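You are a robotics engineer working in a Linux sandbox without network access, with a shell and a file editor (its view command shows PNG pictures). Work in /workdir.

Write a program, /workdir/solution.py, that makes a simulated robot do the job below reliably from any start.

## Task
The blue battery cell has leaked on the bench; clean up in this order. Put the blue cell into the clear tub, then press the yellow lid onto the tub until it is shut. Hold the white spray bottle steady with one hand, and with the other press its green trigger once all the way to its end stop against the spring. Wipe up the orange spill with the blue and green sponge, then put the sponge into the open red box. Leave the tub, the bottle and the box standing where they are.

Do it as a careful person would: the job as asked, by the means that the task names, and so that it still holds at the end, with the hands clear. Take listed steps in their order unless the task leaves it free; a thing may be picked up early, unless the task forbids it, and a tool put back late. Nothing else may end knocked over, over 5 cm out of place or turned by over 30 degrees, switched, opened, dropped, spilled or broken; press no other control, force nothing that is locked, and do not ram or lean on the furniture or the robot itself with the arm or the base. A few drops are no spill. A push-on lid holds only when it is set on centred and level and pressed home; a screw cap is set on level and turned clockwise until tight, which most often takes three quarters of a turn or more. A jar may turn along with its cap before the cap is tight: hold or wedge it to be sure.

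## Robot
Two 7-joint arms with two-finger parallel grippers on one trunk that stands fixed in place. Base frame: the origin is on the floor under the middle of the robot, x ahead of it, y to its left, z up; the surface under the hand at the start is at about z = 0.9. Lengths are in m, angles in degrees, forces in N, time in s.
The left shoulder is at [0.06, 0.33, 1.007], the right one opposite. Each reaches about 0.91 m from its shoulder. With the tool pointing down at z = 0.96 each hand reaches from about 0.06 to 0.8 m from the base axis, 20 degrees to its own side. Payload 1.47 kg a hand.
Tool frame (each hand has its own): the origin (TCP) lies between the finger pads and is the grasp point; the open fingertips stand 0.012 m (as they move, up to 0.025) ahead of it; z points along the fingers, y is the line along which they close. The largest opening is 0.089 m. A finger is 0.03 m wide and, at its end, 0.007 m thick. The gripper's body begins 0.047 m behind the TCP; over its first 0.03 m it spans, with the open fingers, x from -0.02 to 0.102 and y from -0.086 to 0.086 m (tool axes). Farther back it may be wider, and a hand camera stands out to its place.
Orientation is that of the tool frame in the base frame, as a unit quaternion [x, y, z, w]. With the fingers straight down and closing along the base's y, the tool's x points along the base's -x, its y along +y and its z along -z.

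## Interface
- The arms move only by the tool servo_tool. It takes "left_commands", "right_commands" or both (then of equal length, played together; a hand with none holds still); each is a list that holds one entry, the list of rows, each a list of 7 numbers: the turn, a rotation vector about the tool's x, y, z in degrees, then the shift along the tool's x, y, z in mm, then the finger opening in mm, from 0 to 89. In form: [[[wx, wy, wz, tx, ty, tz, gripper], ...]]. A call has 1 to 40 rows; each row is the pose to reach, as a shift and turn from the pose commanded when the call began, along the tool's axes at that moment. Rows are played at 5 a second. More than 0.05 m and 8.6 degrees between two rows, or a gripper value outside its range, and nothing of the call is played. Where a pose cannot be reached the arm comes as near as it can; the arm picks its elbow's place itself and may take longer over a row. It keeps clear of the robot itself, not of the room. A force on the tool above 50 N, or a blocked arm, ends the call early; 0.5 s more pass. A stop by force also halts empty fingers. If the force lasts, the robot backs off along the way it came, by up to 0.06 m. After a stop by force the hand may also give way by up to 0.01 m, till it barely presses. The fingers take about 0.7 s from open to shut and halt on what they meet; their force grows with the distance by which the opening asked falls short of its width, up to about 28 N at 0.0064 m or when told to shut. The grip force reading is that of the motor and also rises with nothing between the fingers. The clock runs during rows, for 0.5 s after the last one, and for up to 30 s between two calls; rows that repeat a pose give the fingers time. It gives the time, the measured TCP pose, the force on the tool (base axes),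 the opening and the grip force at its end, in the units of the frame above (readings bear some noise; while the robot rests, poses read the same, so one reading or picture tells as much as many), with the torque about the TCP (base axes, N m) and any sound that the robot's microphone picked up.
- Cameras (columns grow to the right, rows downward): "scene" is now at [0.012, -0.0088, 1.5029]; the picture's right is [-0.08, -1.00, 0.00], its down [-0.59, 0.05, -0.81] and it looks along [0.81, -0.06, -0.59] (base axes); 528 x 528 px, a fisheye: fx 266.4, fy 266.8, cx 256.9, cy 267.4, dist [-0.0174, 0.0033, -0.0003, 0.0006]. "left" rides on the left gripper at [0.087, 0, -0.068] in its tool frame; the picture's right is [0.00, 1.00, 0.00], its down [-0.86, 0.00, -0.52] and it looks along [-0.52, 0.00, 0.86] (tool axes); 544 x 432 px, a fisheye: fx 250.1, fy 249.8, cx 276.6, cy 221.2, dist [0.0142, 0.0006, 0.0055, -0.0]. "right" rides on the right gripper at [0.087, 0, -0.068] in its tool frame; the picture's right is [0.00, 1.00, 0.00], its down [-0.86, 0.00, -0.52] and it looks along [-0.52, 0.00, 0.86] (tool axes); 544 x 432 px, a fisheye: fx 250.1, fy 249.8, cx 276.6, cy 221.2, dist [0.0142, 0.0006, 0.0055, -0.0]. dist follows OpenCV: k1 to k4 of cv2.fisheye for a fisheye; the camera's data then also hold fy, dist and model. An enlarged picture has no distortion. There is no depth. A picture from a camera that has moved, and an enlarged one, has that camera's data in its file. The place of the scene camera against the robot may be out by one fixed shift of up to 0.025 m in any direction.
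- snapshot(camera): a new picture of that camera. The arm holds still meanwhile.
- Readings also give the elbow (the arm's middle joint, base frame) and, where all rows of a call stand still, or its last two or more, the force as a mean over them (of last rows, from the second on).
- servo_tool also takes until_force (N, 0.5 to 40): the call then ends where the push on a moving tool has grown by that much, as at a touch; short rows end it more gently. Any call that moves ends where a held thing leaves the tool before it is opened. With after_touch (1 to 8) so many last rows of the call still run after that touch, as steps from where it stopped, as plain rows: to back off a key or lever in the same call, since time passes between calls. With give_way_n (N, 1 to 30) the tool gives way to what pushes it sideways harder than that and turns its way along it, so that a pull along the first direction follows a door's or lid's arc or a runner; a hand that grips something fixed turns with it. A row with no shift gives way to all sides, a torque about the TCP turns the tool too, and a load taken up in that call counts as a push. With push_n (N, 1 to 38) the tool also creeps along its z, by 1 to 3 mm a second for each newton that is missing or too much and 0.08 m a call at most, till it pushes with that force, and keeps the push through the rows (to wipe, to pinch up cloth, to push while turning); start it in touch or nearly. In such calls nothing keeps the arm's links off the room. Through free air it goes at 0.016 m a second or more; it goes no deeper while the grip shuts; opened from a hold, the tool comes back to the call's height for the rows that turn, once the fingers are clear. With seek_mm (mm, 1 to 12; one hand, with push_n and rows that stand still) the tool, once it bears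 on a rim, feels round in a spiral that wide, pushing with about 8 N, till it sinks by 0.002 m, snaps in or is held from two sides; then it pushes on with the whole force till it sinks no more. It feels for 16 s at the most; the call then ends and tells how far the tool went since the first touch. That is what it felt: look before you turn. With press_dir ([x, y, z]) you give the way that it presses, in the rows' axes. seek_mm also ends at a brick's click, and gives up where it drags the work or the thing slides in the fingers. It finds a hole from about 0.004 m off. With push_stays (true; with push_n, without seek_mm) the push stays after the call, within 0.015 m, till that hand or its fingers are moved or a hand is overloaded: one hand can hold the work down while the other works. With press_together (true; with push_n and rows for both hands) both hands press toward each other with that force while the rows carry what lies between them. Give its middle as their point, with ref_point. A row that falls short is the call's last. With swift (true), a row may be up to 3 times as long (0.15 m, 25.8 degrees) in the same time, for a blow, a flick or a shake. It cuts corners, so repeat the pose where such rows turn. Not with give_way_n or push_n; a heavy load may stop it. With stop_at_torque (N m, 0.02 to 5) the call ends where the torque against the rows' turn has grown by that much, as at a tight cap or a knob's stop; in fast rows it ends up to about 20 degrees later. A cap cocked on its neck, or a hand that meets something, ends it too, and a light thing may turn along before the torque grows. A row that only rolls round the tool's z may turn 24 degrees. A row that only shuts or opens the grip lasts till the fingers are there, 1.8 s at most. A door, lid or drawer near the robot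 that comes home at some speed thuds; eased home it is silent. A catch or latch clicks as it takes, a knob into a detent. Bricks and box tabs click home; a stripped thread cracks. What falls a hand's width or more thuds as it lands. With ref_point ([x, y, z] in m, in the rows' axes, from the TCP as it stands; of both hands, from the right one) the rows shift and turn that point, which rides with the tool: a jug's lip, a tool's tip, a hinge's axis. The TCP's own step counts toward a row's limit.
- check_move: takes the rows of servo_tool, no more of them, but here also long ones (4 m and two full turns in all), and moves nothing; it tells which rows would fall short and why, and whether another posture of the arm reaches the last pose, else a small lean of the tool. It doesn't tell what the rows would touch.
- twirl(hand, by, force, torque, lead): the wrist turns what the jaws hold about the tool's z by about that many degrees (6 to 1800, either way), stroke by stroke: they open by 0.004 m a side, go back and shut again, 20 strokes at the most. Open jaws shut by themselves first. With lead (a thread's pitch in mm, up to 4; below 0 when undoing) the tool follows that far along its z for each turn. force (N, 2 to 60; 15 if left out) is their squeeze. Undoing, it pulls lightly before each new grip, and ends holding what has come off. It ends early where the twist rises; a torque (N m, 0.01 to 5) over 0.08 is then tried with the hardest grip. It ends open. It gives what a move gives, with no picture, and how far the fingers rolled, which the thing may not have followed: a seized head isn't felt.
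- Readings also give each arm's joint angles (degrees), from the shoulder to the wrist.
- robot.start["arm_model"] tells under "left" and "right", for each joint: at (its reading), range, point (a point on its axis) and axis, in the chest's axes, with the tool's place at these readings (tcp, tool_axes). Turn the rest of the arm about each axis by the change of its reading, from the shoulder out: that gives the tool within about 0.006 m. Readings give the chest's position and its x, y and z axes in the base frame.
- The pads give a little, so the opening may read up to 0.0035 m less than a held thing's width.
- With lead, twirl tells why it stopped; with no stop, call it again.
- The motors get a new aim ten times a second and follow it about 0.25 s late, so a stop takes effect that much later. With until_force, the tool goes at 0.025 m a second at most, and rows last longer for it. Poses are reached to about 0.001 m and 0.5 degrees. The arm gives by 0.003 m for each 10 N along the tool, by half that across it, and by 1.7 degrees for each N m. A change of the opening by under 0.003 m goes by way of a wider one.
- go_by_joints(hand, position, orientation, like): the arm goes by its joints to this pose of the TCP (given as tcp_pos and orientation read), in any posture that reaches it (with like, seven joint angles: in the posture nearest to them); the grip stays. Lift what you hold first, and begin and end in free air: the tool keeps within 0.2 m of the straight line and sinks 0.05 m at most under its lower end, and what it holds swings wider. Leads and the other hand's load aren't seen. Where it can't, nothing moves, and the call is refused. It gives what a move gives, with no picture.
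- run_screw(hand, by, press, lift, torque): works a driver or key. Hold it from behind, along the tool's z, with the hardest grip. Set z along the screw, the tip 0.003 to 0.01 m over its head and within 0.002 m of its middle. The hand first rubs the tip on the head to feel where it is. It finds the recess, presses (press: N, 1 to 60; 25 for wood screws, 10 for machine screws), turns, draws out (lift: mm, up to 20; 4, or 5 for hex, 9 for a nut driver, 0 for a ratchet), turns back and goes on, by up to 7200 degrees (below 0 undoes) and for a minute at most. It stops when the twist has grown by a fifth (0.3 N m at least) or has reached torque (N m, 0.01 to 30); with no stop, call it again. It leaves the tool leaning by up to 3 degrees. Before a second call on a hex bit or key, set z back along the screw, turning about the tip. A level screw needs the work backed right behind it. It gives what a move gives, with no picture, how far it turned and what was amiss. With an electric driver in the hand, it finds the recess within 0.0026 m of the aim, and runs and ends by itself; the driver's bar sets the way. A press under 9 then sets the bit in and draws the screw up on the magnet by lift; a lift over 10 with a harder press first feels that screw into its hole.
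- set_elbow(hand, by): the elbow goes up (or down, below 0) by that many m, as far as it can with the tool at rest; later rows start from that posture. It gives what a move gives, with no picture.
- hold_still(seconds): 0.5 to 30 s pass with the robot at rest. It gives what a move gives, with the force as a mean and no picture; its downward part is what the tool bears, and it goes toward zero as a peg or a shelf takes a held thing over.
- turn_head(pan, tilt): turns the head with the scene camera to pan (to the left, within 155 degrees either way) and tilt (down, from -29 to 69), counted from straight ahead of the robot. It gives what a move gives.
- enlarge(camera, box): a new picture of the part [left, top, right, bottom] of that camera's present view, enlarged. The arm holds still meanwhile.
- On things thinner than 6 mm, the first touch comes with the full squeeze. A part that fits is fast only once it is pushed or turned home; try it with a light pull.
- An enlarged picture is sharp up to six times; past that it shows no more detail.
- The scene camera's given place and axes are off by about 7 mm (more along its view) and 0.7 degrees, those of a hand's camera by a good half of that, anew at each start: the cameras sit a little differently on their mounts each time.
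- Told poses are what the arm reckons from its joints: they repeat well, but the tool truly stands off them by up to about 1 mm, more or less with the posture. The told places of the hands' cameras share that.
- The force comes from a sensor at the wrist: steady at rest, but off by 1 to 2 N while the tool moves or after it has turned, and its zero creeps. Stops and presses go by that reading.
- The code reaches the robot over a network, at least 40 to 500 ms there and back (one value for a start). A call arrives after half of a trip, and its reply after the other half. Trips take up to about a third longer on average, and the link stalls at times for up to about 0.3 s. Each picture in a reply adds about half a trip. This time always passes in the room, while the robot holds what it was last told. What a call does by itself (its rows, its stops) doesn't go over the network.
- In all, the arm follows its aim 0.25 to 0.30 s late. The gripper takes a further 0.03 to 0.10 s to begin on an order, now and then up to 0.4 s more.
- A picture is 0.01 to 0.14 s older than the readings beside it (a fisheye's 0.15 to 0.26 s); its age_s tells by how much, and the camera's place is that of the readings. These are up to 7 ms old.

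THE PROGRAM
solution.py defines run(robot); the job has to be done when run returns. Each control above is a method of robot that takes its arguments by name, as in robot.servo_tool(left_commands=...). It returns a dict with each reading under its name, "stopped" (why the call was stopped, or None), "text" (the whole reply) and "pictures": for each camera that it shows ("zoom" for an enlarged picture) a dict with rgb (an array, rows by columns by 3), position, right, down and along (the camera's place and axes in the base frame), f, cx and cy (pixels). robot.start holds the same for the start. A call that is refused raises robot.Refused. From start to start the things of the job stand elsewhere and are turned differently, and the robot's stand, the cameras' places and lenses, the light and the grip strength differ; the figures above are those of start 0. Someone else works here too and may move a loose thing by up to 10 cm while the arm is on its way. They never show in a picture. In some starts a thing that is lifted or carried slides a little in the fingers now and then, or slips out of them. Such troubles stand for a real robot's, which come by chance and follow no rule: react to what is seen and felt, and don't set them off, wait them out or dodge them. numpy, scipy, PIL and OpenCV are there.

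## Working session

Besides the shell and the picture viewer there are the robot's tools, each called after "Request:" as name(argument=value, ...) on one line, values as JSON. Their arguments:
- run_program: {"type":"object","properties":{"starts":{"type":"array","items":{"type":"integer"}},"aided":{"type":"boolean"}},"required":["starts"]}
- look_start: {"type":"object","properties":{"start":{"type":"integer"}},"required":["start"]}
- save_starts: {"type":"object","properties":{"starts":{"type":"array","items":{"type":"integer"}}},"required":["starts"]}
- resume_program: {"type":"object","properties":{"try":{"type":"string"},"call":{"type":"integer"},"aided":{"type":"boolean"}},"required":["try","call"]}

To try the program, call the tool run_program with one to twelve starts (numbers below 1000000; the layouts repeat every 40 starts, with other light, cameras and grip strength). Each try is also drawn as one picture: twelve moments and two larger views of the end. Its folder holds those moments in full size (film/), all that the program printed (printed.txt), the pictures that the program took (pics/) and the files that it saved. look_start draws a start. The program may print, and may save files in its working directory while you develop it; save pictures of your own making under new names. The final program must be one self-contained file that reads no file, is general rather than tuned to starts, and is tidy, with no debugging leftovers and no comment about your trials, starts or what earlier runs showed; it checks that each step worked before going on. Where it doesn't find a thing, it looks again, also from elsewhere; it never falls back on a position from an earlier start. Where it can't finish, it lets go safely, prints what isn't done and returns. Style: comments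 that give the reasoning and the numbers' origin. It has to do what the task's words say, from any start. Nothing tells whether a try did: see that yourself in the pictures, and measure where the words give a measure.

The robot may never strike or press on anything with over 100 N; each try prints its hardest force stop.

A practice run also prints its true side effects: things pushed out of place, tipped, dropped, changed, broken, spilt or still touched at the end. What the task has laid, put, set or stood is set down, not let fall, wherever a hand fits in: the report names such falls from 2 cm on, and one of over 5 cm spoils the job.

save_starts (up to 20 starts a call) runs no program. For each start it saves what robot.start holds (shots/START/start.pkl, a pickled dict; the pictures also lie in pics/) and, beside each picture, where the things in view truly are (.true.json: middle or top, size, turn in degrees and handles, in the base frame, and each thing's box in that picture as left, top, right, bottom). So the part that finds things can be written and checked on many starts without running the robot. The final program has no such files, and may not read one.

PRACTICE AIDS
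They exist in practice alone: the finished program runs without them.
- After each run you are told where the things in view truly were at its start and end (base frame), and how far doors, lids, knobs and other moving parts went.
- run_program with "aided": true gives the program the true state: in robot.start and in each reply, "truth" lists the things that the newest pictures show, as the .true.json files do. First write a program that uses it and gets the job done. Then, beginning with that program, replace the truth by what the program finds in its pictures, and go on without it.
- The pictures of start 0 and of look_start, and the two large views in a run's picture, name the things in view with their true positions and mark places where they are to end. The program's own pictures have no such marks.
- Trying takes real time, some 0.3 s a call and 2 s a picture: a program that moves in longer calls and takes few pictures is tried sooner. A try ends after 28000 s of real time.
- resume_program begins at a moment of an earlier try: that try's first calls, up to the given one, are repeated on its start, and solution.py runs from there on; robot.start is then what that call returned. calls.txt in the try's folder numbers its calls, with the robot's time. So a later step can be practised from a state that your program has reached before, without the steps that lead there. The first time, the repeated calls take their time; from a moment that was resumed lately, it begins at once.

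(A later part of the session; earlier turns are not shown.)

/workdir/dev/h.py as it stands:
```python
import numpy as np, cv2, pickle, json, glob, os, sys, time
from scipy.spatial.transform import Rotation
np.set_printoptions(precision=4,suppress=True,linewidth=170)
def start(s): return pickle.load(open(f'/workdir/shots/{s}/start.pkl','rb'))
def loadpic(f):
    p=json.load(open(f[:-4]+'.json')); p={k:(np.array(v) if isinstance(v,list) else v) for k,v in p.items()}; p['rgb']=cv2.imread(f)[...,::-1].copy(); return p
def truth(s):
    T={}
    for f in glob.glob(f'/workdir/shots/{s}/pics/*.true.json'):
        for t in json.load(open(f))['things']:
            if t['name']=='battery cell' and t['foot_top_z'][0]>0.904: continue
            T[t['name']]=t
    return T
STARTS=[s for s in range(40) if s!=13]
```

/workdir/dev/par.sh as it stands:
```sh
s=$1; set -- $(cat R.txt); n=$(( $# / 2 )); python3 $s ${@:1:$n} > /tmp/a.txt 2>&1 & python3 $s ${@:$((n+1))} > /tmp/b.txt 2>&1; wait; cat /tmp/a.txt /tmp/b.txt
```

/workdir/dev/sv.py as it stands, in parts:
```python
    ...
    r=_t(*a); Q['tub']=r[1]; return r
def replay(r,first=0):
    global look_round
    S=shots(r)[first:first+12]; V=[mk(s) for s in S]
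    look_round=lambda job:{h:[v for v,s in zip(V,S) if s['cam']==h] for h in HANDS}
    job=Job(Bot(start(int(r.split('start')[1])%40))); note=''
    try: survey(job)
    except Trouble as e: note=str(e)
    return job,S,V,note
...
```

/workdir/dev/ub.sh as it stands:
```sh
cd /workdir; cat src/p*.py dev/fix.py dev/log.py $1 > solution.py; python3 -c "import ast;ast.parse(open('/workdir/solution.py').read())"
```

```bash
cd /workdir; cat src/p72_lid.py src/p74_spray.py src/p76_wipe.py
```

```text
# ---------------------------------------------------------------- the lid

# The lid is wider than the fingers open. So it is slid till it juts out over the bench's edge,
# with its middle 15 mm inside, and is pinched there, the tips 12 mm deep.
INSET, PINCH = 0.015, LID_RADIUS - 0.012 + tip_ahead(LID_HEIGHT)
# It is set on 12 mm too far and sloping by 12 degrees, then drawn back by 7 mm more than that: its
# skirt has 3 mm of play on the tub, and the tub's place is known to 4 mm.
BEYOND, SLOPE, PULL = 0.012, 12, 0.007


def pinch_run(lid, az, roll):
    """Level fingers, one under and one over the lid: the pinch, and the pose 4 cm before it."""
    R = tool(az, 88, roll)
    p = lid + LID_HEIGHT / 2 * UP - PINCH * heading(az)
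    return [(p, R), (p - 0.04 * R[..., 2], R)]


def pinched(roll):
    """The lid in the axes of the tool that pinches it."""
    R = tool(0, 90, roll).T
    return Thing("lid", R @ np.array([PINCH, 0, -LID_HEIGHT / 2]), R)


def cover_runs(tub, held):
    """The lid too far over the tub, its far side low, so that its skirt hangs outside the far rim
    while the lower finger still clears the near one."""
    az = np.arange(0, 360, 10)
    p, R = holding(held, tub.p + (TUB_HEIGHT + 0.002) * UP + BEYOND * heading(az), turn(2, az) @ turn(1, SLOPE))
    return [(p, R), (p + 0.04 * UP, R)], 0.0


def slide_runs(lid, goal):
    """The fingers, 70 mm apart, stand behind the lid like the sides of a V and so keep it centred."""
    way = unit(goal - lid)
    R = tool(azimuth(way), 0, np.array([0, 180]))
    behind = (0.014 + np.sqrt(LID_RADIUS ** 2 - 0.035 ** 2)) * way
    low = (0.0025 + tip_ahead(0.07)) * UP
    start, end = lid - behind + low - 0.014 * way, goal - behind + low
    return [(end + 0 * R[:, 0], R), (start + 0 * R[:, 0], R), (start + 0.07 * UP + 0 * R[:, 0], R)], 0.0


def in_place(lid, spot):
    return np.linalg.norm(lid - spot) < 0.006


def choose_edge(job):
    """The hand, the spot at the bench's edge and the pinch there, for which all of the way works."""
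    lid, tub = job.things["lid"].p, job.things["tub"]
    spots, inward = job.bench.edge_spots(INSET, lid)
    index, slant, roll = grid(range(len(spots)), np.arange(-45, 46, 15), (90, -90))
    index = index.astype(int)
    way = np.linspace(lid, spots, 12).swapaxes(0, 1)
    free = job.plan.room(np.concatenate([way[:, :, None] + ring(LID_RADIUS, 0.008, 12), np.full(way.shape[:2] + (12, 1), 0.008)], -1),
                         ("bench", "lid")).min(-1) > 0
    cost = np.where(free[index], 4 * np.linalg.norm(spots[index] - lid, axis=-1) + np.abs(slant) / 100, np.inf)
    options = []
    for hand in HANDS:
        for side in (90, -90):
            held = pinched(side)
            cover = job.alone(hand, cover_runs(tub, held)[0], 0.015, load=held.filling(), skip=("tub", "lid"))
            run = pinch_run(spots[index], inward[index] + slant, side)
            for total, i, _ in cover and job.alone(hand, run, 0.03, np.where(roll == side, cost, np.inf), skip=("lid",), keep=12):
                slide = [(0.0,)] if in_place(lid, spots[index[i]]) else job.alone(
                    hand, slide_runs(lid, spots[index[i]])[0], 0.07, skip=("bench", "lid"))
                if slide:
                    options.append((total + cover[0][0] + slide[0][0], hand, spots[index[i]], inward[index[i]] + slant[i], side))
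    return first(sorted(options, key=lambda o: o[0]), "way to pinch the lid")[1:]


def slide_lid(job, hand, goal):
    job.rig.fingers(hand, 0.07)
    (end, R), (start, _), (over, _) = job.approach(hand, "lid", lambda lid: slide_runs(lid.p, goal), 0.07, ("bench", "lid"))
    job.rig.move(hand, (over, R), start + 0.02 * UP)
    job.rig.move(hand, start, until_force=5)
    job.rig.move(hand, end, speed=0.06, rest=1)
    back = end + 0.012 * unit(start - end)
    job.rig.move(hand, back, back + 0.08 * UP)
    job.note(Thing("lid", goal, np.eye(3)))


def pinch_lid(job, hand, az, roll):
    job.park(OTHER[hand])
    job.rig.fingers(hand, 0.03)
    run = pinch_run(job.things["lid"].p, az, roll)
    job.go(hand, job.plan.reach(hand, run, 0.03, skip=("bench", "lid")), "to pinch the lid")
    (p, R), _ = run
    job.rig.move(hand, (p, R), until_force=5)
    job.take(hand, "lid", 0.0)
    job.held[hand] = pinched(roll)
    job.check_hold(hand)
    # Up and inward, so that it is over the bench should it slip.
    job.rig.move(hand, p + 0.015 * UP, p + 0.06 * UP + 0.02 * heading(az), speed=0.08)
    job.check_hold(hand)


def cover_tub(job, hand):
    (p, R), (over, _) = job.approach(hand, "tub", lambda tub: cover_runs(tub, job.held[hand]), 0.015, ("tub",))
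    job.check_hold(hand)
    job.rig.move(hand, (over, R))
    if not job.lower(hand, p, force=1.5):
        raise Trouble("the lid met no rim")
    # Drawn back along its own slope, just clear of the rim, the skirt hooks the tub and centres it.
    back = turn(2, azimuth(R[:, 2])) @ turn(1, SLOPE) @ (-1, 0, 0)
    p = at_height(p, job.rig.pose(hand)[0][2] + 0.001)
    job.rig.move(hand, (p, R))
    p = p + (BEYOND + PULL) * back
    job.rig.move(hand, p, speed=0.012)
    job.let_go(hand, 0.014)
    job.rig.move(hand, p + 0.038 * back, speed=0.1)
    job.rig.move(hand, p + 0.05 * back + 0.05 * UP)
    job.note(Thing("lid", job.things["tub"].p + (SHUT_HEIGHT - LID_HEIGHT + 0.002) * UP, np.eye(3)))


def press_runs(lid):
    """Shut fingers on the lid's middle; where they lean, it is their lower corner that presses."""
    az, lean, roll = grid(np.arange(0, 360, 20), (0, 20, 35, 50), (0, 180))
    R = tool(az, lean, roll)
    corner = -0.015 * np.sign(R[:, 2, 0].round(6))[:, None] * R[:, :, 0]
    p = at_height(lid.p, BENCH + SHUT_HEIGHT) - tip_ahead(0.0) * R[:, :, 2] - corner
    return [(p, R), (p + 0.06 * UP, R)], lean / 30


def press_lid(job, hand):
    """Tells whether the lid is home: it snaps at about 13 N, and one that rides on the rim stays 4 mm too high."""
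    job.rig.fingers(hand, 0.0)
    (p, R), (over, _) = job.approach(hand, "lid", press_runs, 0.0, ("lid", "tub"))
    job.rig.move(hand, (over, R))
    job.lower(hand, p + 0.004 * UP, beyond=0.01)
    job.rig.glide(hand, p - 0.014 * UP, speed=0.008, until_force=22)
    snapped = "snap" in job.rig.state["text"]
    job.rig.move(hand, p + 0.012 * UP, speed=0.05)
    home = snapped or job.lower(hand, p) and job.rig.pose(hand)[0][2] < p[2] + 0.0015
    job.rig.move(hand, over)
    return home


def nudge_runs(lid, tub):
    """A lid that rides on the rim hangs lowest where it juts out. Pushed from there with the back
    of the shut fingers, it slides till its skirt meets the tub, and drops into place."""
    out = heading(azimuth(lid.p - tub.p))
    lean, roll = grid((0, -20, 20, -40, 40), (0, 180))
    R = tool(azimuth(out) + 90, lean, roll)
    tips = at_height(tub.p, BENCH + TUB_HEIGHT - 0.012) - tip_ahead(0.0) * R[:, :, 2]
    start = tips + (np.linalg.norm((lid.p - tub.p)[:2]) + LID_RADIUS + 0.020) * out
    return [(tips + (LID_RADIUS + 0.002) * out, R), (start, R), (start + 0.05 * UP, R)], np.abs(lean) / 40


def nudge_lid(job):
    poses, cost = nudge_runs(job.things["lid"], job.things["tub"])
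    hand = min(HANDS, key=lambda h: cheapest(job.alone(h, poses, 0.0, cost, skip=("lid", "tub"))))
    job.park(OTHER[hand])
    job.rig.fingers(hand, 0.0)
    i = job.go(hand, job.plan.reach(hand, poses, 0.0, cost, skip=("lid", "tub")), "to centre the lid")
    end, start, over = (p[i] for p, _ in poses)
    job.rig.move(hand, start, until_force=4)
    job.rig.move(hand, end, speed=0.012)
    job.rig.move(hand, start, over)


def lid_on_tub(job):
    return job.things["lid"].p[2] > BENCH + 0.06


def look_at_lid(job, hand=None):
    view = job.inspect("lid", hand)
    refine_edge(job.bench, view, job.things["lid"].p)
    job.plan.obstacles["bench"] = job.bench.solids()


def shut_the_tub(job):
    if not job.holder("lid") and not lid_on_tub(job):
        job.inspect("tub")
        look_at_lid(job)
        for _ in range(3):
            hand, spot, az, roll = choose_edge(job)
            if not in_place(job.things["lid"].p, spot):
                slide_lid(job, hand, spot)
                look_at_lid(job, hand)
            if np.linalg.norm(job.things["lid"].p - spot) < 0.015 and abs(job.bench.inside(job.things["lid"].p) - INSET) < 0.007:
                pinch_lid(job, hand, az, roll)
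                break
        else:
            raise Trouble("the lid does not come to lie at the edge")
    if job.holder("lid"):
        cover_tub(job, job.holder("lid"))
    hand = job.nearer(job.things["tub"].p)
    for _ in range(4):
        job.inspect("lid", hand)
        if not lid_on_tub(job):
            raise Trouble("the lid is not on the tub")
        if press_lid(job, hand):
            return
        # Under the lid the tub shows only from the side.
        views = []
        for _ in range(2):
            views.append(job.face(hand, job.things["lid"].p - 0.04 * UP, "lid", 50, views))
        job.find("lid", views, job.things["lid"].p, 0.125)
        job.find("tub", views, job.things["lid"].p, 0.05)
        nudge_lid(job)
    raise Trouble("the lid does not go home")

# ---------------------------------------------------------------- the spray

TRIGGER = np.array([0.046, 0.0, 0.209])     # near the trigger's free end, in the bottle's axes
STROKE = 0.017                              # how far that point travels to the end stop


def hold_runs(bottle):
    """Holds close to the trigger's height, so that its push cannot tip the bottle: by the flat
    sides of the head, from any side that is square to them, or by the collar from behind."""
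    tilt, roll = grid(np.arange(-60, 91, 15), (0, 180))
    head = tool(0 * tilt, tilt, roll), np.tile([-0.012, 0, 0.249], (len(tilt), 1)), np.abs(tilt - 20) / 150
    az, tilt, roll = grid((-30, -15, 15, 30), (75, 90), (0, 180))
    collar = tool(az, tilt, roll), np.tile([0, 0, 0.208], (len(az), 1)), 0.8 + np.abs(az) / 60
    R, pads, cost = (np.concatenate(both) for both in zip(head, collar))
    p, R = bottle.p + (pads - 0.013 * R[:, :, 2]) @ bottle.R.T, bottle.R @ R
    return [(p, R), (p - 0.07 * R[:, :, 2], R)], cost


def trigger_runs(bottle):
    """Shut fingers, flat, push the trigger back: with their tip where they come from the front,
    with their corner or their side where they come from the side."""
    slant, tilt, roll = grid(np.arange(-120, 121, 10), (90, 75, 60, 105), (90, -90))
    R = bottle.R @ tool(180 + slant, tilt, roll)
    back = -bottle.R[:, 0]
    side = 0.015 * np.clip(np.abs(slant) / 40, 0, 1) * np.sign(R[:, :, 0] @ back)
    depth = tip_ahead(0.0) - 0.012 * np.clip((np.abs(slant) - 50) / 30, 0, 1)
    p = bottle.p + bottle.R @ TRIGGER - side[:, None] * R[:, :, 0] - depth[:, None] * R[:, :, 2]
    cost = (np.abs(slant) / 100) ** 3 + np.abs(tilt - 90) / 60
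    return [(p + (STROKE + 0.004) * back, R), (p, R), (p - 0.035 * back, R)], cost


def choose_hold(job, bottle):
    """The hand and the hold that leave the other hand the best way to the trigger, or None."""
    options = []
    (holds, hold_cost), (pushes, push_cost) = hold_runs(bottle), trigger_runs(bottle)
    for hand in HANDS:
        if job.plan.reach(OTHER[hand], pushes, 0.0, push_cost, skip=("bottle",), other=None):
            for cost, i, postures in job.alone(hand, holds, 0.06, hold_cost, skip=("bottle",), keep=8):
                holder = np.concatenate(job.plan.body(hand, postures[0], 0.024))
                for more, _, _ in job.plan.reach(OTHER[hand], pushes, 0.0, push_cost, skip=("bottle",), other=holder):
                    options.append((cost + more, hand, i))
    return min(options, default=None)


def push_trigger(job, hand):
    """One stroke. The spring takes 5 N at first and 10 N at the end, so 13 N after a full travel
    is the end stop. The holding hand works against what its own arm gives."""
    rig, holder, bottle = job.rig, OTHER[hand], job.things["bottle"]
    poses, cost = trigger_runs(bottle)
    back = -bottle.R[:, 0]
    rig.fingers(hand, 0.0)
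    i = job.go(hand, job.plan.reach(hand, poses, 0.0, cost, skip=("bottle",)), "to the trigger")
    p, R = poses[1][0][i], poses[1][1][i]
    rig.move(hand, (p - 0.010 * back, R), speed=0.05, rest=3)
    zero, anchor, (steady, axes) = rig.force(hand), rig.pose(holder)[0], rig.aim[holder]
    depth, force, touch, against = -0.010, 0.0, None, 0.0
    while force < 13 and depth < 0.045:
        depth += 0.004 if force < 8.5 else 0.002
        against += 0.7 * (rig.pose(holder)[0] - anchor) @ back
        stopped = rig.rows({hand: [(p + depth * back, R, 0.0)] * 3, holder: [(steady - against * back, axes, 0.0)] * 3})
        force, apart = (zero - rig.force(hand)) @ back, (rig.pose(hand)[0] - rig.pose(holder)[0]) @ back
        touch = apart if touch is None and force > 2 else touch
        if stopped:
            break
    rig.rows({hand: [(p + d * back, R, 0.0) for d in np.linspace(depth, -0.035, 7)[1:]],
              holder: [(steady - s * against * back, axes, 0.0) for s in (0.6, 0.3, 0, 0, 0, 0)]})
    if force < 13 or apart - touch < 0.011:
        raise Trouble(f"the trigger did not go to its stop: {force:.0f} N at the end")
    job.sprayed = True


def spray(job):
    if job.sprayed:      # only once, whatever went wrong afterwards
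        return
    # Its white head hides the green parts from above, so it is looked at from two sides.
    job.inspect("bottle", slant=50, unlike=[job.inspect("bottle", slant=50)])
    choice = choose_hold(job, job.things["bottle"])
    if choice is None:
        raise Trouble("the two hands cannot both reach the bottle")
    _, hand, index = choice

    def runs(bottle):
        poses, cost = hold_runs(bottle)
        return poses, np.where(np.arange(len(cost)) == index, cost, np.inf)

    job.rig.fingers(hand, 0.06)
    (p, R), (over, _) = job.approach(hand, "bottle", runs, 0.06, ("bottle",))
    job.rig.move(hand, (over, R))
    job.rig.move(hand, p, until_force=4)
    try:
        if not 0.018 < job.rig.fingers(hand, 0.0) < 0.036:
            raise Trouble("the fingers did not close on the bottle's head")
        push_trigger(job, OTHER[hand])
        job.park(OTHER[hand])
    finally:
        job.rig.fingers(hand, 0.06)
        job.rig.glide(hand, over, speed=0.08)

# ---------------------------------------------------------------- the spill

SWATH = np.array([0.030, 0.018])    # half length and half width of the part of the sponge that bears


def stroke_runs(job, held, spill):
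    """Straight strokes over the spill, with the sponge turned any way, each cut to the longest
    piece on which the hand stays clear. Gives the runs (end, start, over the start), and which
    spill points each one covers."""
    yaw, axis, lane = grid(np.arange(0, 360, 15), (0, 1), np.arange(-0.06, 0.061, 0.01))
    axis = axis.astype(int)
    along, across = heading(yaw + 90 * axis), heading(yaw + 90 * axis + 90)
    middle = at_height(spill.mean(0), BENCH + 0.016) + lane[:, None] * across
    u = np.einsum("npk,nk->np", spill - middle[:, None], along)
    near = np.abs(np.einsum("npk,nk->np", spill - middle[:, None], across)) < SWATH[1 - axis][:, None]
    steps = np.linspace(np.where(near, u, 0).min(1) - 0.025, np.where(near, u, 0).max(1) + 0.025, 9).T
    p, R = holding(held, middle[:, None] + steps[..., None] * along[:, None], (turn(2, yaw) @ face_down(held))[:, None])
    free = np.zeros(steps.shape, bool)
    useful = near.any(1)
    free[useful] = job.plan.hand_room(p[useful], R[useful], openings(held)[1], held.filling(), ("bench", "sponge")) > 0.006
    length = np.zeros(steps.shape, int)
    for k in range(steps.shape[1]):
        length[:, k] = (length[:, k - 1] + 1) * free[:, k]
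    rows, last = np.arange(len(yaw)), length.argmax(1)
    begin = np.minimum(last - length[rows, last] + 1, last)
    reach = SWATH[axis][:, None] - 0.005
    covered = near & (u > steps[rows, begin][:, None] - reach) & (u < steps[rows, last][:, None] + reach) & (last > begin)[:, None]
    return [(p[rows, last], R[:, 0]), (p[rows, begin], R[:, 0]), (p[rows, begin] + 0.04 * UP, R[:, 0])], covered


def best_stroke(job, hand, held, spill):
    poses, covered = stroke_runs(job, held, spill)
    cost = np.where(covered.any(1), 6 * (1 - covered.mean(1)), np.inf)
    found = job.alone(hand, poses, openings(held)[1], cost, 3, load=held.filling(), skip=("bench", "sponge"))
    return found, poses, covered


def spill_left(job, hand):
    """What two looks from different sides show of the spill, within 2 cm of where it lay. Where
    neither look reaches, it counts as still there."""
    middle, views, left = job.spill.mean(0), [], []
    for slant in (0, 20):
        views.append(job.face(hand, middle, "", slant, views))
        places, wet = find_spill(views[-1:], middle, 0.1, 0.004)
        left += [p for p in places[wet] if np.linalg.norm(job.spill - p, axis=1).min() < 0.02]
    shown = sum(view.sample(job.spill[None], "free")[0][0] for view in views)
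    return np.reshape(left + list(job.spill[shown < 0.5]), (-1, 3))


def wipe(job):
    if not job.holder("sponge"):
        job.inspect("box")
        boxing = {hand: min(cost for cost, _ in boxing_grips(job, hand)) for hand in HANDS}

        def errand(hand, held):      # the other hand is to put it into the box
            return min(boxing[OTHER[hand]], boxing[hand] + 3, 12) + cheapest(best_stroke(job, hand, held, job.spill[::4])[0])

        job.inspect("sponge")
        pick(job, "sponge", *choose_grip(job, "sponge", errand))
    hand, left = job.holder("sponge"), job.spill
    for _ in range(4):
        while len(left):
            found, poses, covered = best_stroke(job, hand, job.held[hand], left)
            if not found:
                break
            job.park(OTHER[hand])
            i = job.go(hand, found, "to the spill")
            (end, R), (start, _), (over, _) = [(p[i], R[i]) for p, R in poses]
            job.rig.move(hand, (over, R))
            job.check_hold(hand)
            if not job.lower(hand, start + 0.004 * UP, force=2.5, beyond=0.012):
                raise Trouble("the sponge did not touch the bench")
            z = job.rig.pose(hand)[0][2]
            job.rig.move(hand, at_height(end, z), at_height(start, z), speed=0.08)
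            job.rig.move(hand, over)
            left = left[~covered[i]]
        left = spill_left(job, hand)
        if len(left) < 3:      # two points of 4 mm are within the pictures' noise
            return
    raise Trouble("some of the spill is left")
```

```bash
cd /workdir/dev; cat v.py d.py mock.py log.py fix.py; cat R.txt
```

```text
from d import *
for f in sorted(glob.glob('/workdir/src/p*.py')):
    if 'p9' not in f: exec(compile(open(f).read(),f,'exec'))
exec(open('/workdir/dev/fix.py').read())
from mont import mont
_st=start(1); ARMS={h:Arm(_st['arm_model'][h],np.array(_st['chest position'])) for h in HANDS}
def tpose(s,h): return np.array(s['state'][h+'_tcp_pos']),Rotation.from_quat(s['state'][h+'_orientation']).as_matrix()
def mk(s,mount=np.zeros(3),load=True):
    sp=[]
    for h in HANDS:
        p,R=tpose(s,h); sp.append(placed(sight_spheres(s['state'][h+'_grip_width']),p,R))
        if h in s['held'] and load: n,a,B=s['held'][h]; sp.append(placed(placed(FILLING[n]+(0,0,0,0.008),a,B),p,R))
        sp+=[placed(x,*f) for x,f in zip(LINK_SPHERES,ARMS[h].frames(s['state'][h+'_joint angles']))][:2 if h==s['cam'] else 3]
    pic=loadpic(s['file']); v=View(pic,tpose(s,s['cam']),mount).without(*sp); v.rgb=pic['rgb']; return v
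def overlay(v):
    im=np.dstack([np.clip(v.layers['grey']*130,0,255)]*3)
    for c,col in dict(red=(0,0,255),orange=(0,140,255),yellow=(0,255,255),green=(0,255,0),blue=(255,80,0)).items():
        m=v.layers[c][...,None]; im=im*(1-m)+m*np.array(col)
    f=v.layers['free'][...,None]; return (im*(0.6+0.4*f)+(1-f)*np.array([70,0,70])).clip(0,255).astype(np.uint8)
# dataset of logged pictures with truth
from h import *
def shots(run):
    S=pickle.load(open(f'/workdir/runs/{run}/shots.pkl','rb')); F=sorted(f for f in glob.glob(f'/workdir/runs/{run}/pics/*.png') if not os.path.basename(f).startswith('000'))
    for s,f in zip(S,F): s['file']=f; assert s['cam'] in f,(f,s['cam'])
    return S
RUNS=[os.path.basename(d) for d in sorted(glob.glob('/workdir/runs/01[02]_start*'))]
if __name__=='__main__':
    for i,s in enumerate(shots(sys.argv[1])): print(i,os.path.basename(s['file']),s['step'],s['by'][-3:],{h:v[0] for h,v in s['held'].items()})
# kinematic dry run of the planning on saved layouts: python3 mock.py [starts]   (env STEPS=...)
from h import *
import traceback
SRC=sorted(glob.glob('/workdir/src/p*.py'))
for f in SRC:
    if 'p9' not in f: exec(compile(open(f).read(),f,'exec'))
exec(open('/workdir/dev/fix.py').read())
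SP=pickle.load(open('/workdir/dev/spills.pkl','rb'))
LIDS={0:(0.88,-0.2,90),21:(0.83,-0.25,90),8:(0.52,0.3,-90),31:(0.52,0.3,-90)}
class V0: pass
def _view(job,hand):
    v=V0(); p,R=job.rig.pose(hand); v.p=p+R@CAMERA; return v
Job.view=_view
Job.spot=lambda job,name,view:True
def fit(t,*a,**k): return t
def match(*a): return 1
def refine_edge(*a): pass
def spill_left(job,hand): job.face(hand,job.spill.mean(0)); return job.spill[:0]
def sponge_in_box(job,view): return np.linalg.norm((job.things['sponge'].p-job.things['box'].p)[:2])<0.06
class Done(Exception): pass
_pt=push_trigger
def push_trigger(j,h):
    try: _pt(j,h)
    except Done: j.rig.move(h,j.rig.pose(h)[0]+0.025*j.things['bottle'].R[:,0]); j.sprayed=True
class Bot:
    class Refused(Exception): pass
    def __init__(s,st): s.start=dict(st); s.st={k:v for k,v in st.items() if k not in('pictures','arm_model')}; s.st.update(stopped=None,text='snap'); s.legs=0; s.deg=0; s.nrows=0
    def set(s,h,q):
        p,R=s.job.rig.arms[h].pose(q); s.st=dict(s.st); s.st[h+'_joint angles']=q; s.st[h+'_tcp_pos']=p; s.st[h+'_orientation']=Rotation.from_matrix(R).as_quat()
    def hold_still(s,seconds): return s.st
    def go_by_joints(s,hand,position,orientation,like):
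        s.legs+=1; s.deg+=np.abs(np.array(like)-s.st[hand+'_joint angles']).max(); s.set(hand,np.array(like)); s.st['stopped']=None; return s.st
    def servo_tool(s,until_force=None,**k):
        if len([c for c in k if 'commands' in c])==2: raise Done()
        h='left' if 'left_commands' in k else 'right'; arm=s.job.rig.arms[h]; q=np.array(s.st[h+'_joint angles']); p0,R0=s.job.rig.aim[h]
        for r in k[h+'_commands'][0]:
            s.nrows+=1
            q,miss=arm.follow(q,p0+R0@np.array(r[3:6])/1000,R0@Rotation.from_rotvec(r[:3],degrees=True).as_matrix())
            if miss>0.002 or arm.slack(q)<0: s.warn.add(f'short:{s.step}')
        s.set(h,q); g=r[6]/1000; held=s.job.held[h]
        s.st[h+'_grip_width']=max(g,{'shut_the_tub':0.009,'tub_the_cell':0.018,'spray':0.024}.get(s.step,0.0))
        s.st[h+'_finger_force']=4
        s.st['stopped']='touch' if until_force in(1.5,2,2.5,22) else None
        return s.st
def setup(n):
    T=truth(n); bot=Bot(start(n)); job=Job(bot); bot.job=job; bot.warn=set(); bot.step='survey'
    if n in LIDS: T['tub lid']={'centre':[*LIDS[n][:2],0.905],'yaw':LIDS[n][2],'foot_top_z':[0.9,0.909]}
    dev_world(job,T['tub lid'])
    for k,v in NAMES.items(): job.note(true_thing(k,T[v]))
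    job.spill=SP[n][::2]
    for h in HANDS: bot.set(h,job.parking(h)[0][2][0]); job.rig.state=bot.st; job.rig.aim[h]=job.rig.pose(h)
    return bot,job
_ho=hand_over
def hand_over(job,giver,offers):
    _ho(job,giver,offers); h=job.held[OTHER[giver]]; p,R=job.rig.pose(OTHER[giver]); job.rig.robot.info.append(f'{giver[0]}>a{np.degrees(np.arcsin(abs(h.R[2,0])-1e-9)):.0f} z{p[2]:.2f}')
if __name__=='__main__':
  steps=os.environ.get('STEPS','tub_the_cell,shut_the_tub,spray,wipe,box_the_sponge').split(',')
  for n in [int(a) for a in sys.argv[1:]] or STARTS:
    t=time.time(); bot,job=setup(n); out=bot.info=[]
    for st in steps:
        bot.step=st; l=bot.legs
        try: globals()[st](job); out.append(f'{bot.legs-l}')
        except Trouble as e:
            out.append(f'[{st}: {e}]')
            for h in HANDS:
                if job.held[h]: job.held[h]=None
            for h in HANDS: bot.set(h,job.rest[h][0][2][0]); job.rig.state=bot.st; job.rig.aim[h]=job.rig.pose(h)
    if 'box_the_sponge' in steps:
        b,g=job.things['box'],job.things['sponge']; rest,bey=settling(((g.p-b.p)@b.R)[None],(b.R.T@g.R)[None]); out.append('sink %.0f rest %.0f beyond %.0f'%(1000*(g.p[2]-.9-rest[0]),1000*rest[0],1000*bey[0]))
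    print(n,*out,'deg',int(bot.deg),'rows',bot.nrows,bot.warn or '',f'{time.time()-t:.0f}s',flush=True)
import pickle,time,traceback
np.set_printoptions(precision=4,suppress=True,linewidth=200)
LOG=open('log.txt','w'); SHOTS=[]; TRUTH={}; STATE={'n':0,'step':'start'}
def log(*a): print(*a,file=LOG,flush=True)
def upd(r):
    T=r.get('truth') or []
    for t in T:
        if t['name']=='tub lid' and 'tray' not in STATE: o,R=dev_frame(t); STATE['tray']=(o+R@[0.835,0.36,0])[:2]
    for t in T:
        if t['name']=='battery cell' and 0.9045<t['foot_top_z'][0]<0.912 and np.linalg.norm(np.array(t['centre'][:2])-STATE.get('tray',np.array(t['centre'][:2])))<0.13: continue
        o=TRUTH.get(t['name'])
        if o and (np.linalg.norm(np.array(o['centre'])-t['centre'])>0.0015 or o.get('now')!=t.get('now')): log('      moved',t['name'],o['centre'],'->',t['centre'],'tilt',t.get('tilt'),'yaw',t.get('yaw'),t.get('now',''))
        TRUTH[t['name']]=t
_call=Rig.call
def call(s,name,**a):
    r=_call(s,name,**a); STATE['n']+=1
    h=a.get('hand') or ('left' if 'left_commands' in a else 'right' if 'right_commands' in a else None)
    if h and h+'_tcp_pos' in r:
        extra=[l for l in r['text'].split('\n') if not l.startswith(('t:','left_','right_','chest','head','left joints','right joints','stopped in'))]
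        dq=np.abs(np.array(r[h+'_joint angles'])-a['like']).max().round() if 'like' in a else ''
        log(STATE['n'],name[:5],h[0],r['t'],r[h+'_tcp_pos'],'F',r[h+'_force'],'w',r[h+'_grip_width'],r[h+'_finger_force'],dq,(r['stopped'] or '')[:120],*extra)
    elif name!='hold_still': log(STATE['n'],name,a,len(SHOTS))
    upd(r); return r
Rig.call=call
_view=Job.view
def view(job,cam):
    v=_view(job,cam); v.index=len(SHOTS)
    SHOTS.append(dict(n=STATE['n'],cam=cam,step=STATE['step'],by=[f.name for f in traceback.extract_stack()[-6:-1]],truth=dict(TRUTH),mount=job.mount[cam],
        things={k:(t.p,t.R) for k,t in job.things.items()},
        state={k:v for k,v in job.rig.state.items() if k not in('pictures','truth','text')},held={h:(v.name,v.p,v.R) for h,v in job.held.items() if v}))
    pickle.dump(SHOTS,open('shots.pkl','wb')); return v
Job.view=view
_note=Job.note
def note(job,t):
    T=TRUTH.get(NAMES[t.name]); e=''
    if T: T=true_thing(t.name,T); e=f"err {np.round(1000*(t.p-T.p))} {wrap(azimuth(t.R[:,0])-azimuth(T.R[:,0]),180 if t.name=='sponge' else 360):.0f}"
    log('   note',t.name,t.p,f'{azimuth(t.R[:,0]):.0f} up {t.R[2].round(1)}',e); _note(job,t)
Job.note=note
_persist=persist
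def persist(job,what,step,names=()):
    STATE['step']=step.__name__; STATE['job']=job; log('==',step.__name__,f'cpu {time.process_time():.0f}')
    if step.__name__=='survey': upd(job.rig.robot.start)
    def logged(job):
        try: return step(job)
        except Trouble: log(traceback.format_exc()); raise
    return _persist(job,what,logged,names)
_find=Job.find
def find(job,name,views,middle,radius,*a):
    ok=_find(job,name,views,middle,radius,*a); log('   find',name,[getattr(v,'index',None) for v in views],radius,ok,f'q {match(job.things[name],job.unmixed(name,views)):.2f}' if name!='tub' and name in job.things else f"q {STATE.get('qt',0):.2f}"); return ok
Job.find=find
_spot=Job.spot
def spot(job,name,view):
    ok=_spot(job,name,view)
    if name!='tub': log('   spot',name,view.index,ok,f'q {match(job.things[name],job.unmixed(name,[view])):.2f}')
    return ok
Job.spot=spot
_ft=find_tub
def find_tub(*a):
    r=_ft(*a); STATE['qt']=r[1]; return r
def dev_frame(lid):
    """bench frame from the lid's truth: start-1 frame -> base"""
    R=turn(2,lid['yaw']+90); return at_height(lid['centre'],0)-R@np.array([0.42,0.3,0]),R
def dev_world(job,lid):
    o,R=dev_frame(lid)
    job.bench=Bench(o+R@np.array([0.7,0.15,0]),lid['yaw']+90,(0.4,0.7))
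    O=job.plan.obstacles
    O['bench']=job.bench.solids()
    O['clutter']=[b.moved(o,R) for b in (block((0.655,0.815),(-0.335,-0.105),(0.9,0.97)),block((0.76,0.815),(-0.33,-0.2),(0.9,1.03)),block((0.71,0.81),(-0.175,-0.125),(0.9,1.13)),
        block((0.76,0.92),(0.26,0.46),(0.9,0.98)),block((0.83,1.05),(0.55,0.8),(0.9,1.04)),block((1.03,1.1),(-0.55,0.02),(0.9,1.04)),block((0.57,0.79),(-0.53,-0.35),(0.9,0.925)),
        block((0.3,1.2),(-1.2,-0.6),(0,1.02)),block((0.75,1.3),(-1.2,-0.6),(0,2)),block((0.2,1.2),(0.9,1.5),(0,1.1)))]
def true_thing(name,t):
    if name=='sponge':
        C=np.array(t['corners']); e=C[1]-C[0]
        if np.linalg.norm(e[:2])<0.075: e=C[2]-C[1]
        return Thing(name,t['centre'],turn(2,azimuth(e)))
    foot=at_height(t['centre'],t['foot_top_z'][0] if name=='lid' else 0.9)
    if name=='cell': return Thing(name,t['centre'],np.eye(3) if t['tilt']<45 else turn(2,t['yaw'])@turn(1,90))
    if name=='bottle': return Thing(name,foot+0.0045*heading(t['yaw']),turn(2,t['yaw']+180))
    return Thing(name,foot,turn(2,t['yaw']) if name=='box' else np.eye(3))
NAMES={'cell':'battery cell','tub':'sample tub','lid':'tub lid','sponge':'cleaning sponge','box':'reject box','bottle':'spray bottle'}
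013_start0
013_start1
013_start10
013_start21
013_start28
013_start31
013_start35
013_start36
013_start5
013_start6
013_start7
013_start8
014_start1
014_start10
014_start2
014_start3
014_start4
014_start5
014_start7
014_start9
```

```bash
cd /workdir/dev; python3 - <<'E'
s=open('sv.py').read()
s=s.replace("import traceback\n","import traceback,v as VV\n")
s=s.replace("def replay(r,first=0):\n    global look_round\n","VV.search=search; VV.find_tub=find_tub\ndef replay(r,first=0):\n")
s=s.replace("    look_round=lambda","    VV.look_round=lambda")
open('sv.py','w').write(s)
E
export OMP_NUM_THREADS=1 OPENBLAS_NUM_THREADS=1; time bash par.sh sv.py
```

```text
013_start0 box [-1  0]-1 q0.85 | lid  q0.90 | sponge [1 2]+2 q0.73 | bottle [2 3]-1 q0.62 | cell [1 2] q0.75 | tub [2 2] q0.43 |   24s
013_start1 box [5 2]+1 q0.81 | lid [2 0] q0.91 | sponge [ 4 -1]+1 q0.79 | bottle [2 1]+3 q0.67 | cell [ 3 -2] q0.74 | tub [2 1] q0.32 |   22s
013_start10 box [2 0]-0 q0.91 | lid [-3 -1] q0.73 | sponge [1 0]+0 q0.72 | bottle [1 1]+4 q0.66 | cell [ 0 -1] q0.66 | tub [-4  0] q0.28 |   21s
013_start21 box [-1 -1]+1 q0.89 | lid  q0.72 | sponge [1 1]+2 q0.78 | bottle [4 0]-2 q0.58 | cell [2 0] q0.72 | tub [-4 -3] q0.35 |   21s
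013_start28 box [6 4]-1 q0.89 | lid [0 0] q0.89 | sponge [2 0]+0 q0.82 | bottle [ 0 -2]+1 q0.70 | cell [2 0] q0.71 | tub [-3 -1] q0.32 |   22s
013_start31 box [ 3 -1]+2 q0.78 | lid [2 1] q0.89 | sponge [0 0]+1 q0.80 | bottle [ 2 -4]-2 q0.54 | cell [ 2 -5] q0.73 | tub [-1  1] q0.32 |   21s
013_start35 box [1 0]+0 q0.87 | lid [0 2] q0.90 | sponge [1 3]+1 q0.82 | bottle [-2 -2]+4 q0.64 | cell [2 1] q0.62 | tub [-2  1] q0.30 |   20s
013_start36 box [2 2]+1 q0.87 | lid [1 2] q0.93 | sponge [1 0]+2 q0.83 | bottle [-1 -3]+2 q0.68 | cell [2 1] q0.76 | tub [1 0] q0.37 |   21s
013_start5 box [5 1]+1 q0.81 | lid [1 3] q0.86 | sponge [2 2]+1 q0.74 | bottle [ 0 -1]+3 q0.69 | cell [2 1] q0.63 | tub [2 5] q0.36 |   22s
013_start6 box [ 3 -2]+0 q0.91 | lid [ 1 -1] q0.91 | sponge [ 1 -1]+0 q0.78 | bottle [ 0 -1]-0 q0.63 | cell [ 0 -1] q0.49 | tub [-1 -1] q0.36 |   17s
013_start7 box [0 1]-1 q0.82 | lid [-2  1] q0.93 | sponge [-1  1]+0 q0.82 | bottle [ 0 -2]+0 q0.67 | cell [ 0 -1] q0.75 | tub [-1  0] q0.51 |   19s
013_start8 box [ 2 -1]+1 q0.89 | lid [0 0] q0.93 | sponge [3 2]-1 q0.81 | bottle [1 0]-0 q0.61 | cell [-1  0] q0.74 | tub [-3  2] q0.40 |   20s
014_start1 box [5 1]+1 q0.83 | lid [2 0] q0.92 | sponge [ 3 -1]+1 q0.80 | bottle [3 1]+3 q0.66 | cell [ 3 -1] q0.75 | tub [1 2] q0.33 |   22s
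014_start10 box [5 1]-1 q0.91 | lid [2 1] q0.78 | sponge [3 1]-0 q0.71 | bottle [0 1]+2 q0.67 | cell [-3 -1] q0.70 | tub [0 0] q0.28 |   21s
014_start2 box [ 5 -2]+0 q0.92 | lid [1 0] q0.91 | sponge [2 0]+1 q0.81 | bottle [-1 -1]-1 q0.64 | cell [2 1] q0.65 | tub [2 0] q0.33 |   25s
014_start3 box [2 3]+0 q0.83 | lid [0 1] q0.91 | sponge [1 0]+1 q0.83 | bottle [0 2]+2 q0.61 | cell [-1  0] q0.72 | tub [-6  0] q0.28 |   21s
014_start4 box [ 3 -2]+1 q0.87 | lid [2 0] q0.90 | sponge [2 1]+1 q0.82 | bottle [-2 -6]-1 q0.54 | cell [ 4 -1] q0.72 | tub [ 2 -2] q0.38 |   20s
014_start5 box [5 1]+1 q0.80 | lid [1 3] q0.86 | sponge [3 3]+1 q0.75 | bottle [-1 -2]+4 q0.63 | cell [2 0] q0.61 | tub [2 5] q0.36 |   23s
014_start7 box [0 0]-0 q0.82 | lid [-2  1] q0.93 | sponge [-1  0]-0 q0.82 | bottle [ 0 -2]-0 q0.66 | cell [ 0 -2] q0.74 | tub [-1 -1] q0.50 |   19s
014_start9 box [ 0 -1]+2 q0.90 | lid [-2 -1] q0.91 | sponge [ 0 -2]+1 q0.81 | bottle [0 3]+4 q0.67 | cell [-3  1] q0.69 | tub [-8 -1] q0.29 |   19s
real	3m32.733s
user	6m55.791s
sys	0m3.808s
```

```bash
cd /workdir/dev; export OMP_NUM_THREADS=1 OPENBLAS_NUM_THREADS=1; grep -n "STARTS" h.py; (python3 mock.py 1 5 17 25 36 3 4 10 > /tmp/a.txt 2>&1 & python3 mock.py 2 7 9 11 12 14 15 16 > /tmp/b.txt 2>&1; wait); cat /tmp/a.txt /tmp/b.txt
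```

```text
14:STARTS=[s for s in range(40) if s!=13]
1 5 15 12 16 r>a90 z1.02 16 sink 32 rest 19 beyond -3 deg 2327 rows 213  57s
5 6 13 17 20 r>a90 z1.03 19 sink 26 rest 19 beyond -3 deg 2756 rows 251  57s
17 5 14 17 15 r>a90 z1.14 20 sink 32 rest 19 beyond -2 deg 2421 rows 216  59s
25 6 14 13 12 r>a90 z1.05 l>a55 z1.09 26 sink 5 rest 51 beyond -8 deg 2548 rows 262  62s
36 5 11 20 15 r>a90 z1.03 l>a55 z1.01 21 sink 5 rest 51 beyond -5 deg 2695 rows 256  76s
3 5 14 16 18 r>a90 z1.09 15 sink 9 rest 36 beyond -2 deg 2371 rows 212  68s
4 6 14 20 18 l>a90 z1.06 r>a90 z1.03 25 sink 19 rest 19 beyond -4 deg 2853 rows 231  70s
10 6 13 14 18 r>a90 z1.06 12 sink 11 rest 36 beyond 0 deg 2223 rows 239  71s
2 5 17 16 14 r>a90 z1.02 14 sink 9 rest 36 beyond -2 deg 2393 rows 214 {'short:shut_the_tub'} 71s
7 6 20 15 18 r>a90 z1.02 19 sink 19 rest 19 beyond -11 deg 2803 rows 209  56s
9 5 12 16 16 r>a90 z1.05 19 sink 22 rest 19 beyond -8 deg 2459 rows 245  60s
11 7 14 14 13 l>a90 z1.05 r>a55 z1.03 27 sink 32 rest 19 beyond -2 deg 2689 rows 255  80s
12 5 12 14 12 l>a90 z1.15 19 sink 19 rest 19 beyond -11 deg 2150 rows 217  91s
14 5 12 13 10 r>a90 z1.02 17 sink 19 rest 19 beyond -11 deg 2040 rows 241  65s
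15 5 12 16 21 l>a90 z1.05 18 sink 19 rest 19 beyond -12 deg 2657 rows 273  69s
16 5 11 18 18 l>a90 z1.03 18 sink 19 rest 19 beyond -9 deg 2553 rows 239  73s
```

```bash
cd /workdir
sh dev/ub.sh; cd dev; export OMP_NUM_THREADS=1 OPENBLAS_NUM_THREADS=1; nohup python3 mock.py 18 19 20 22 23 24 26 27 29 30 32 33 34 35 37 38 39 0 6 8 21 28 31 > /tmp/c.txt 2>&1 &
```

```text
(no output)
```

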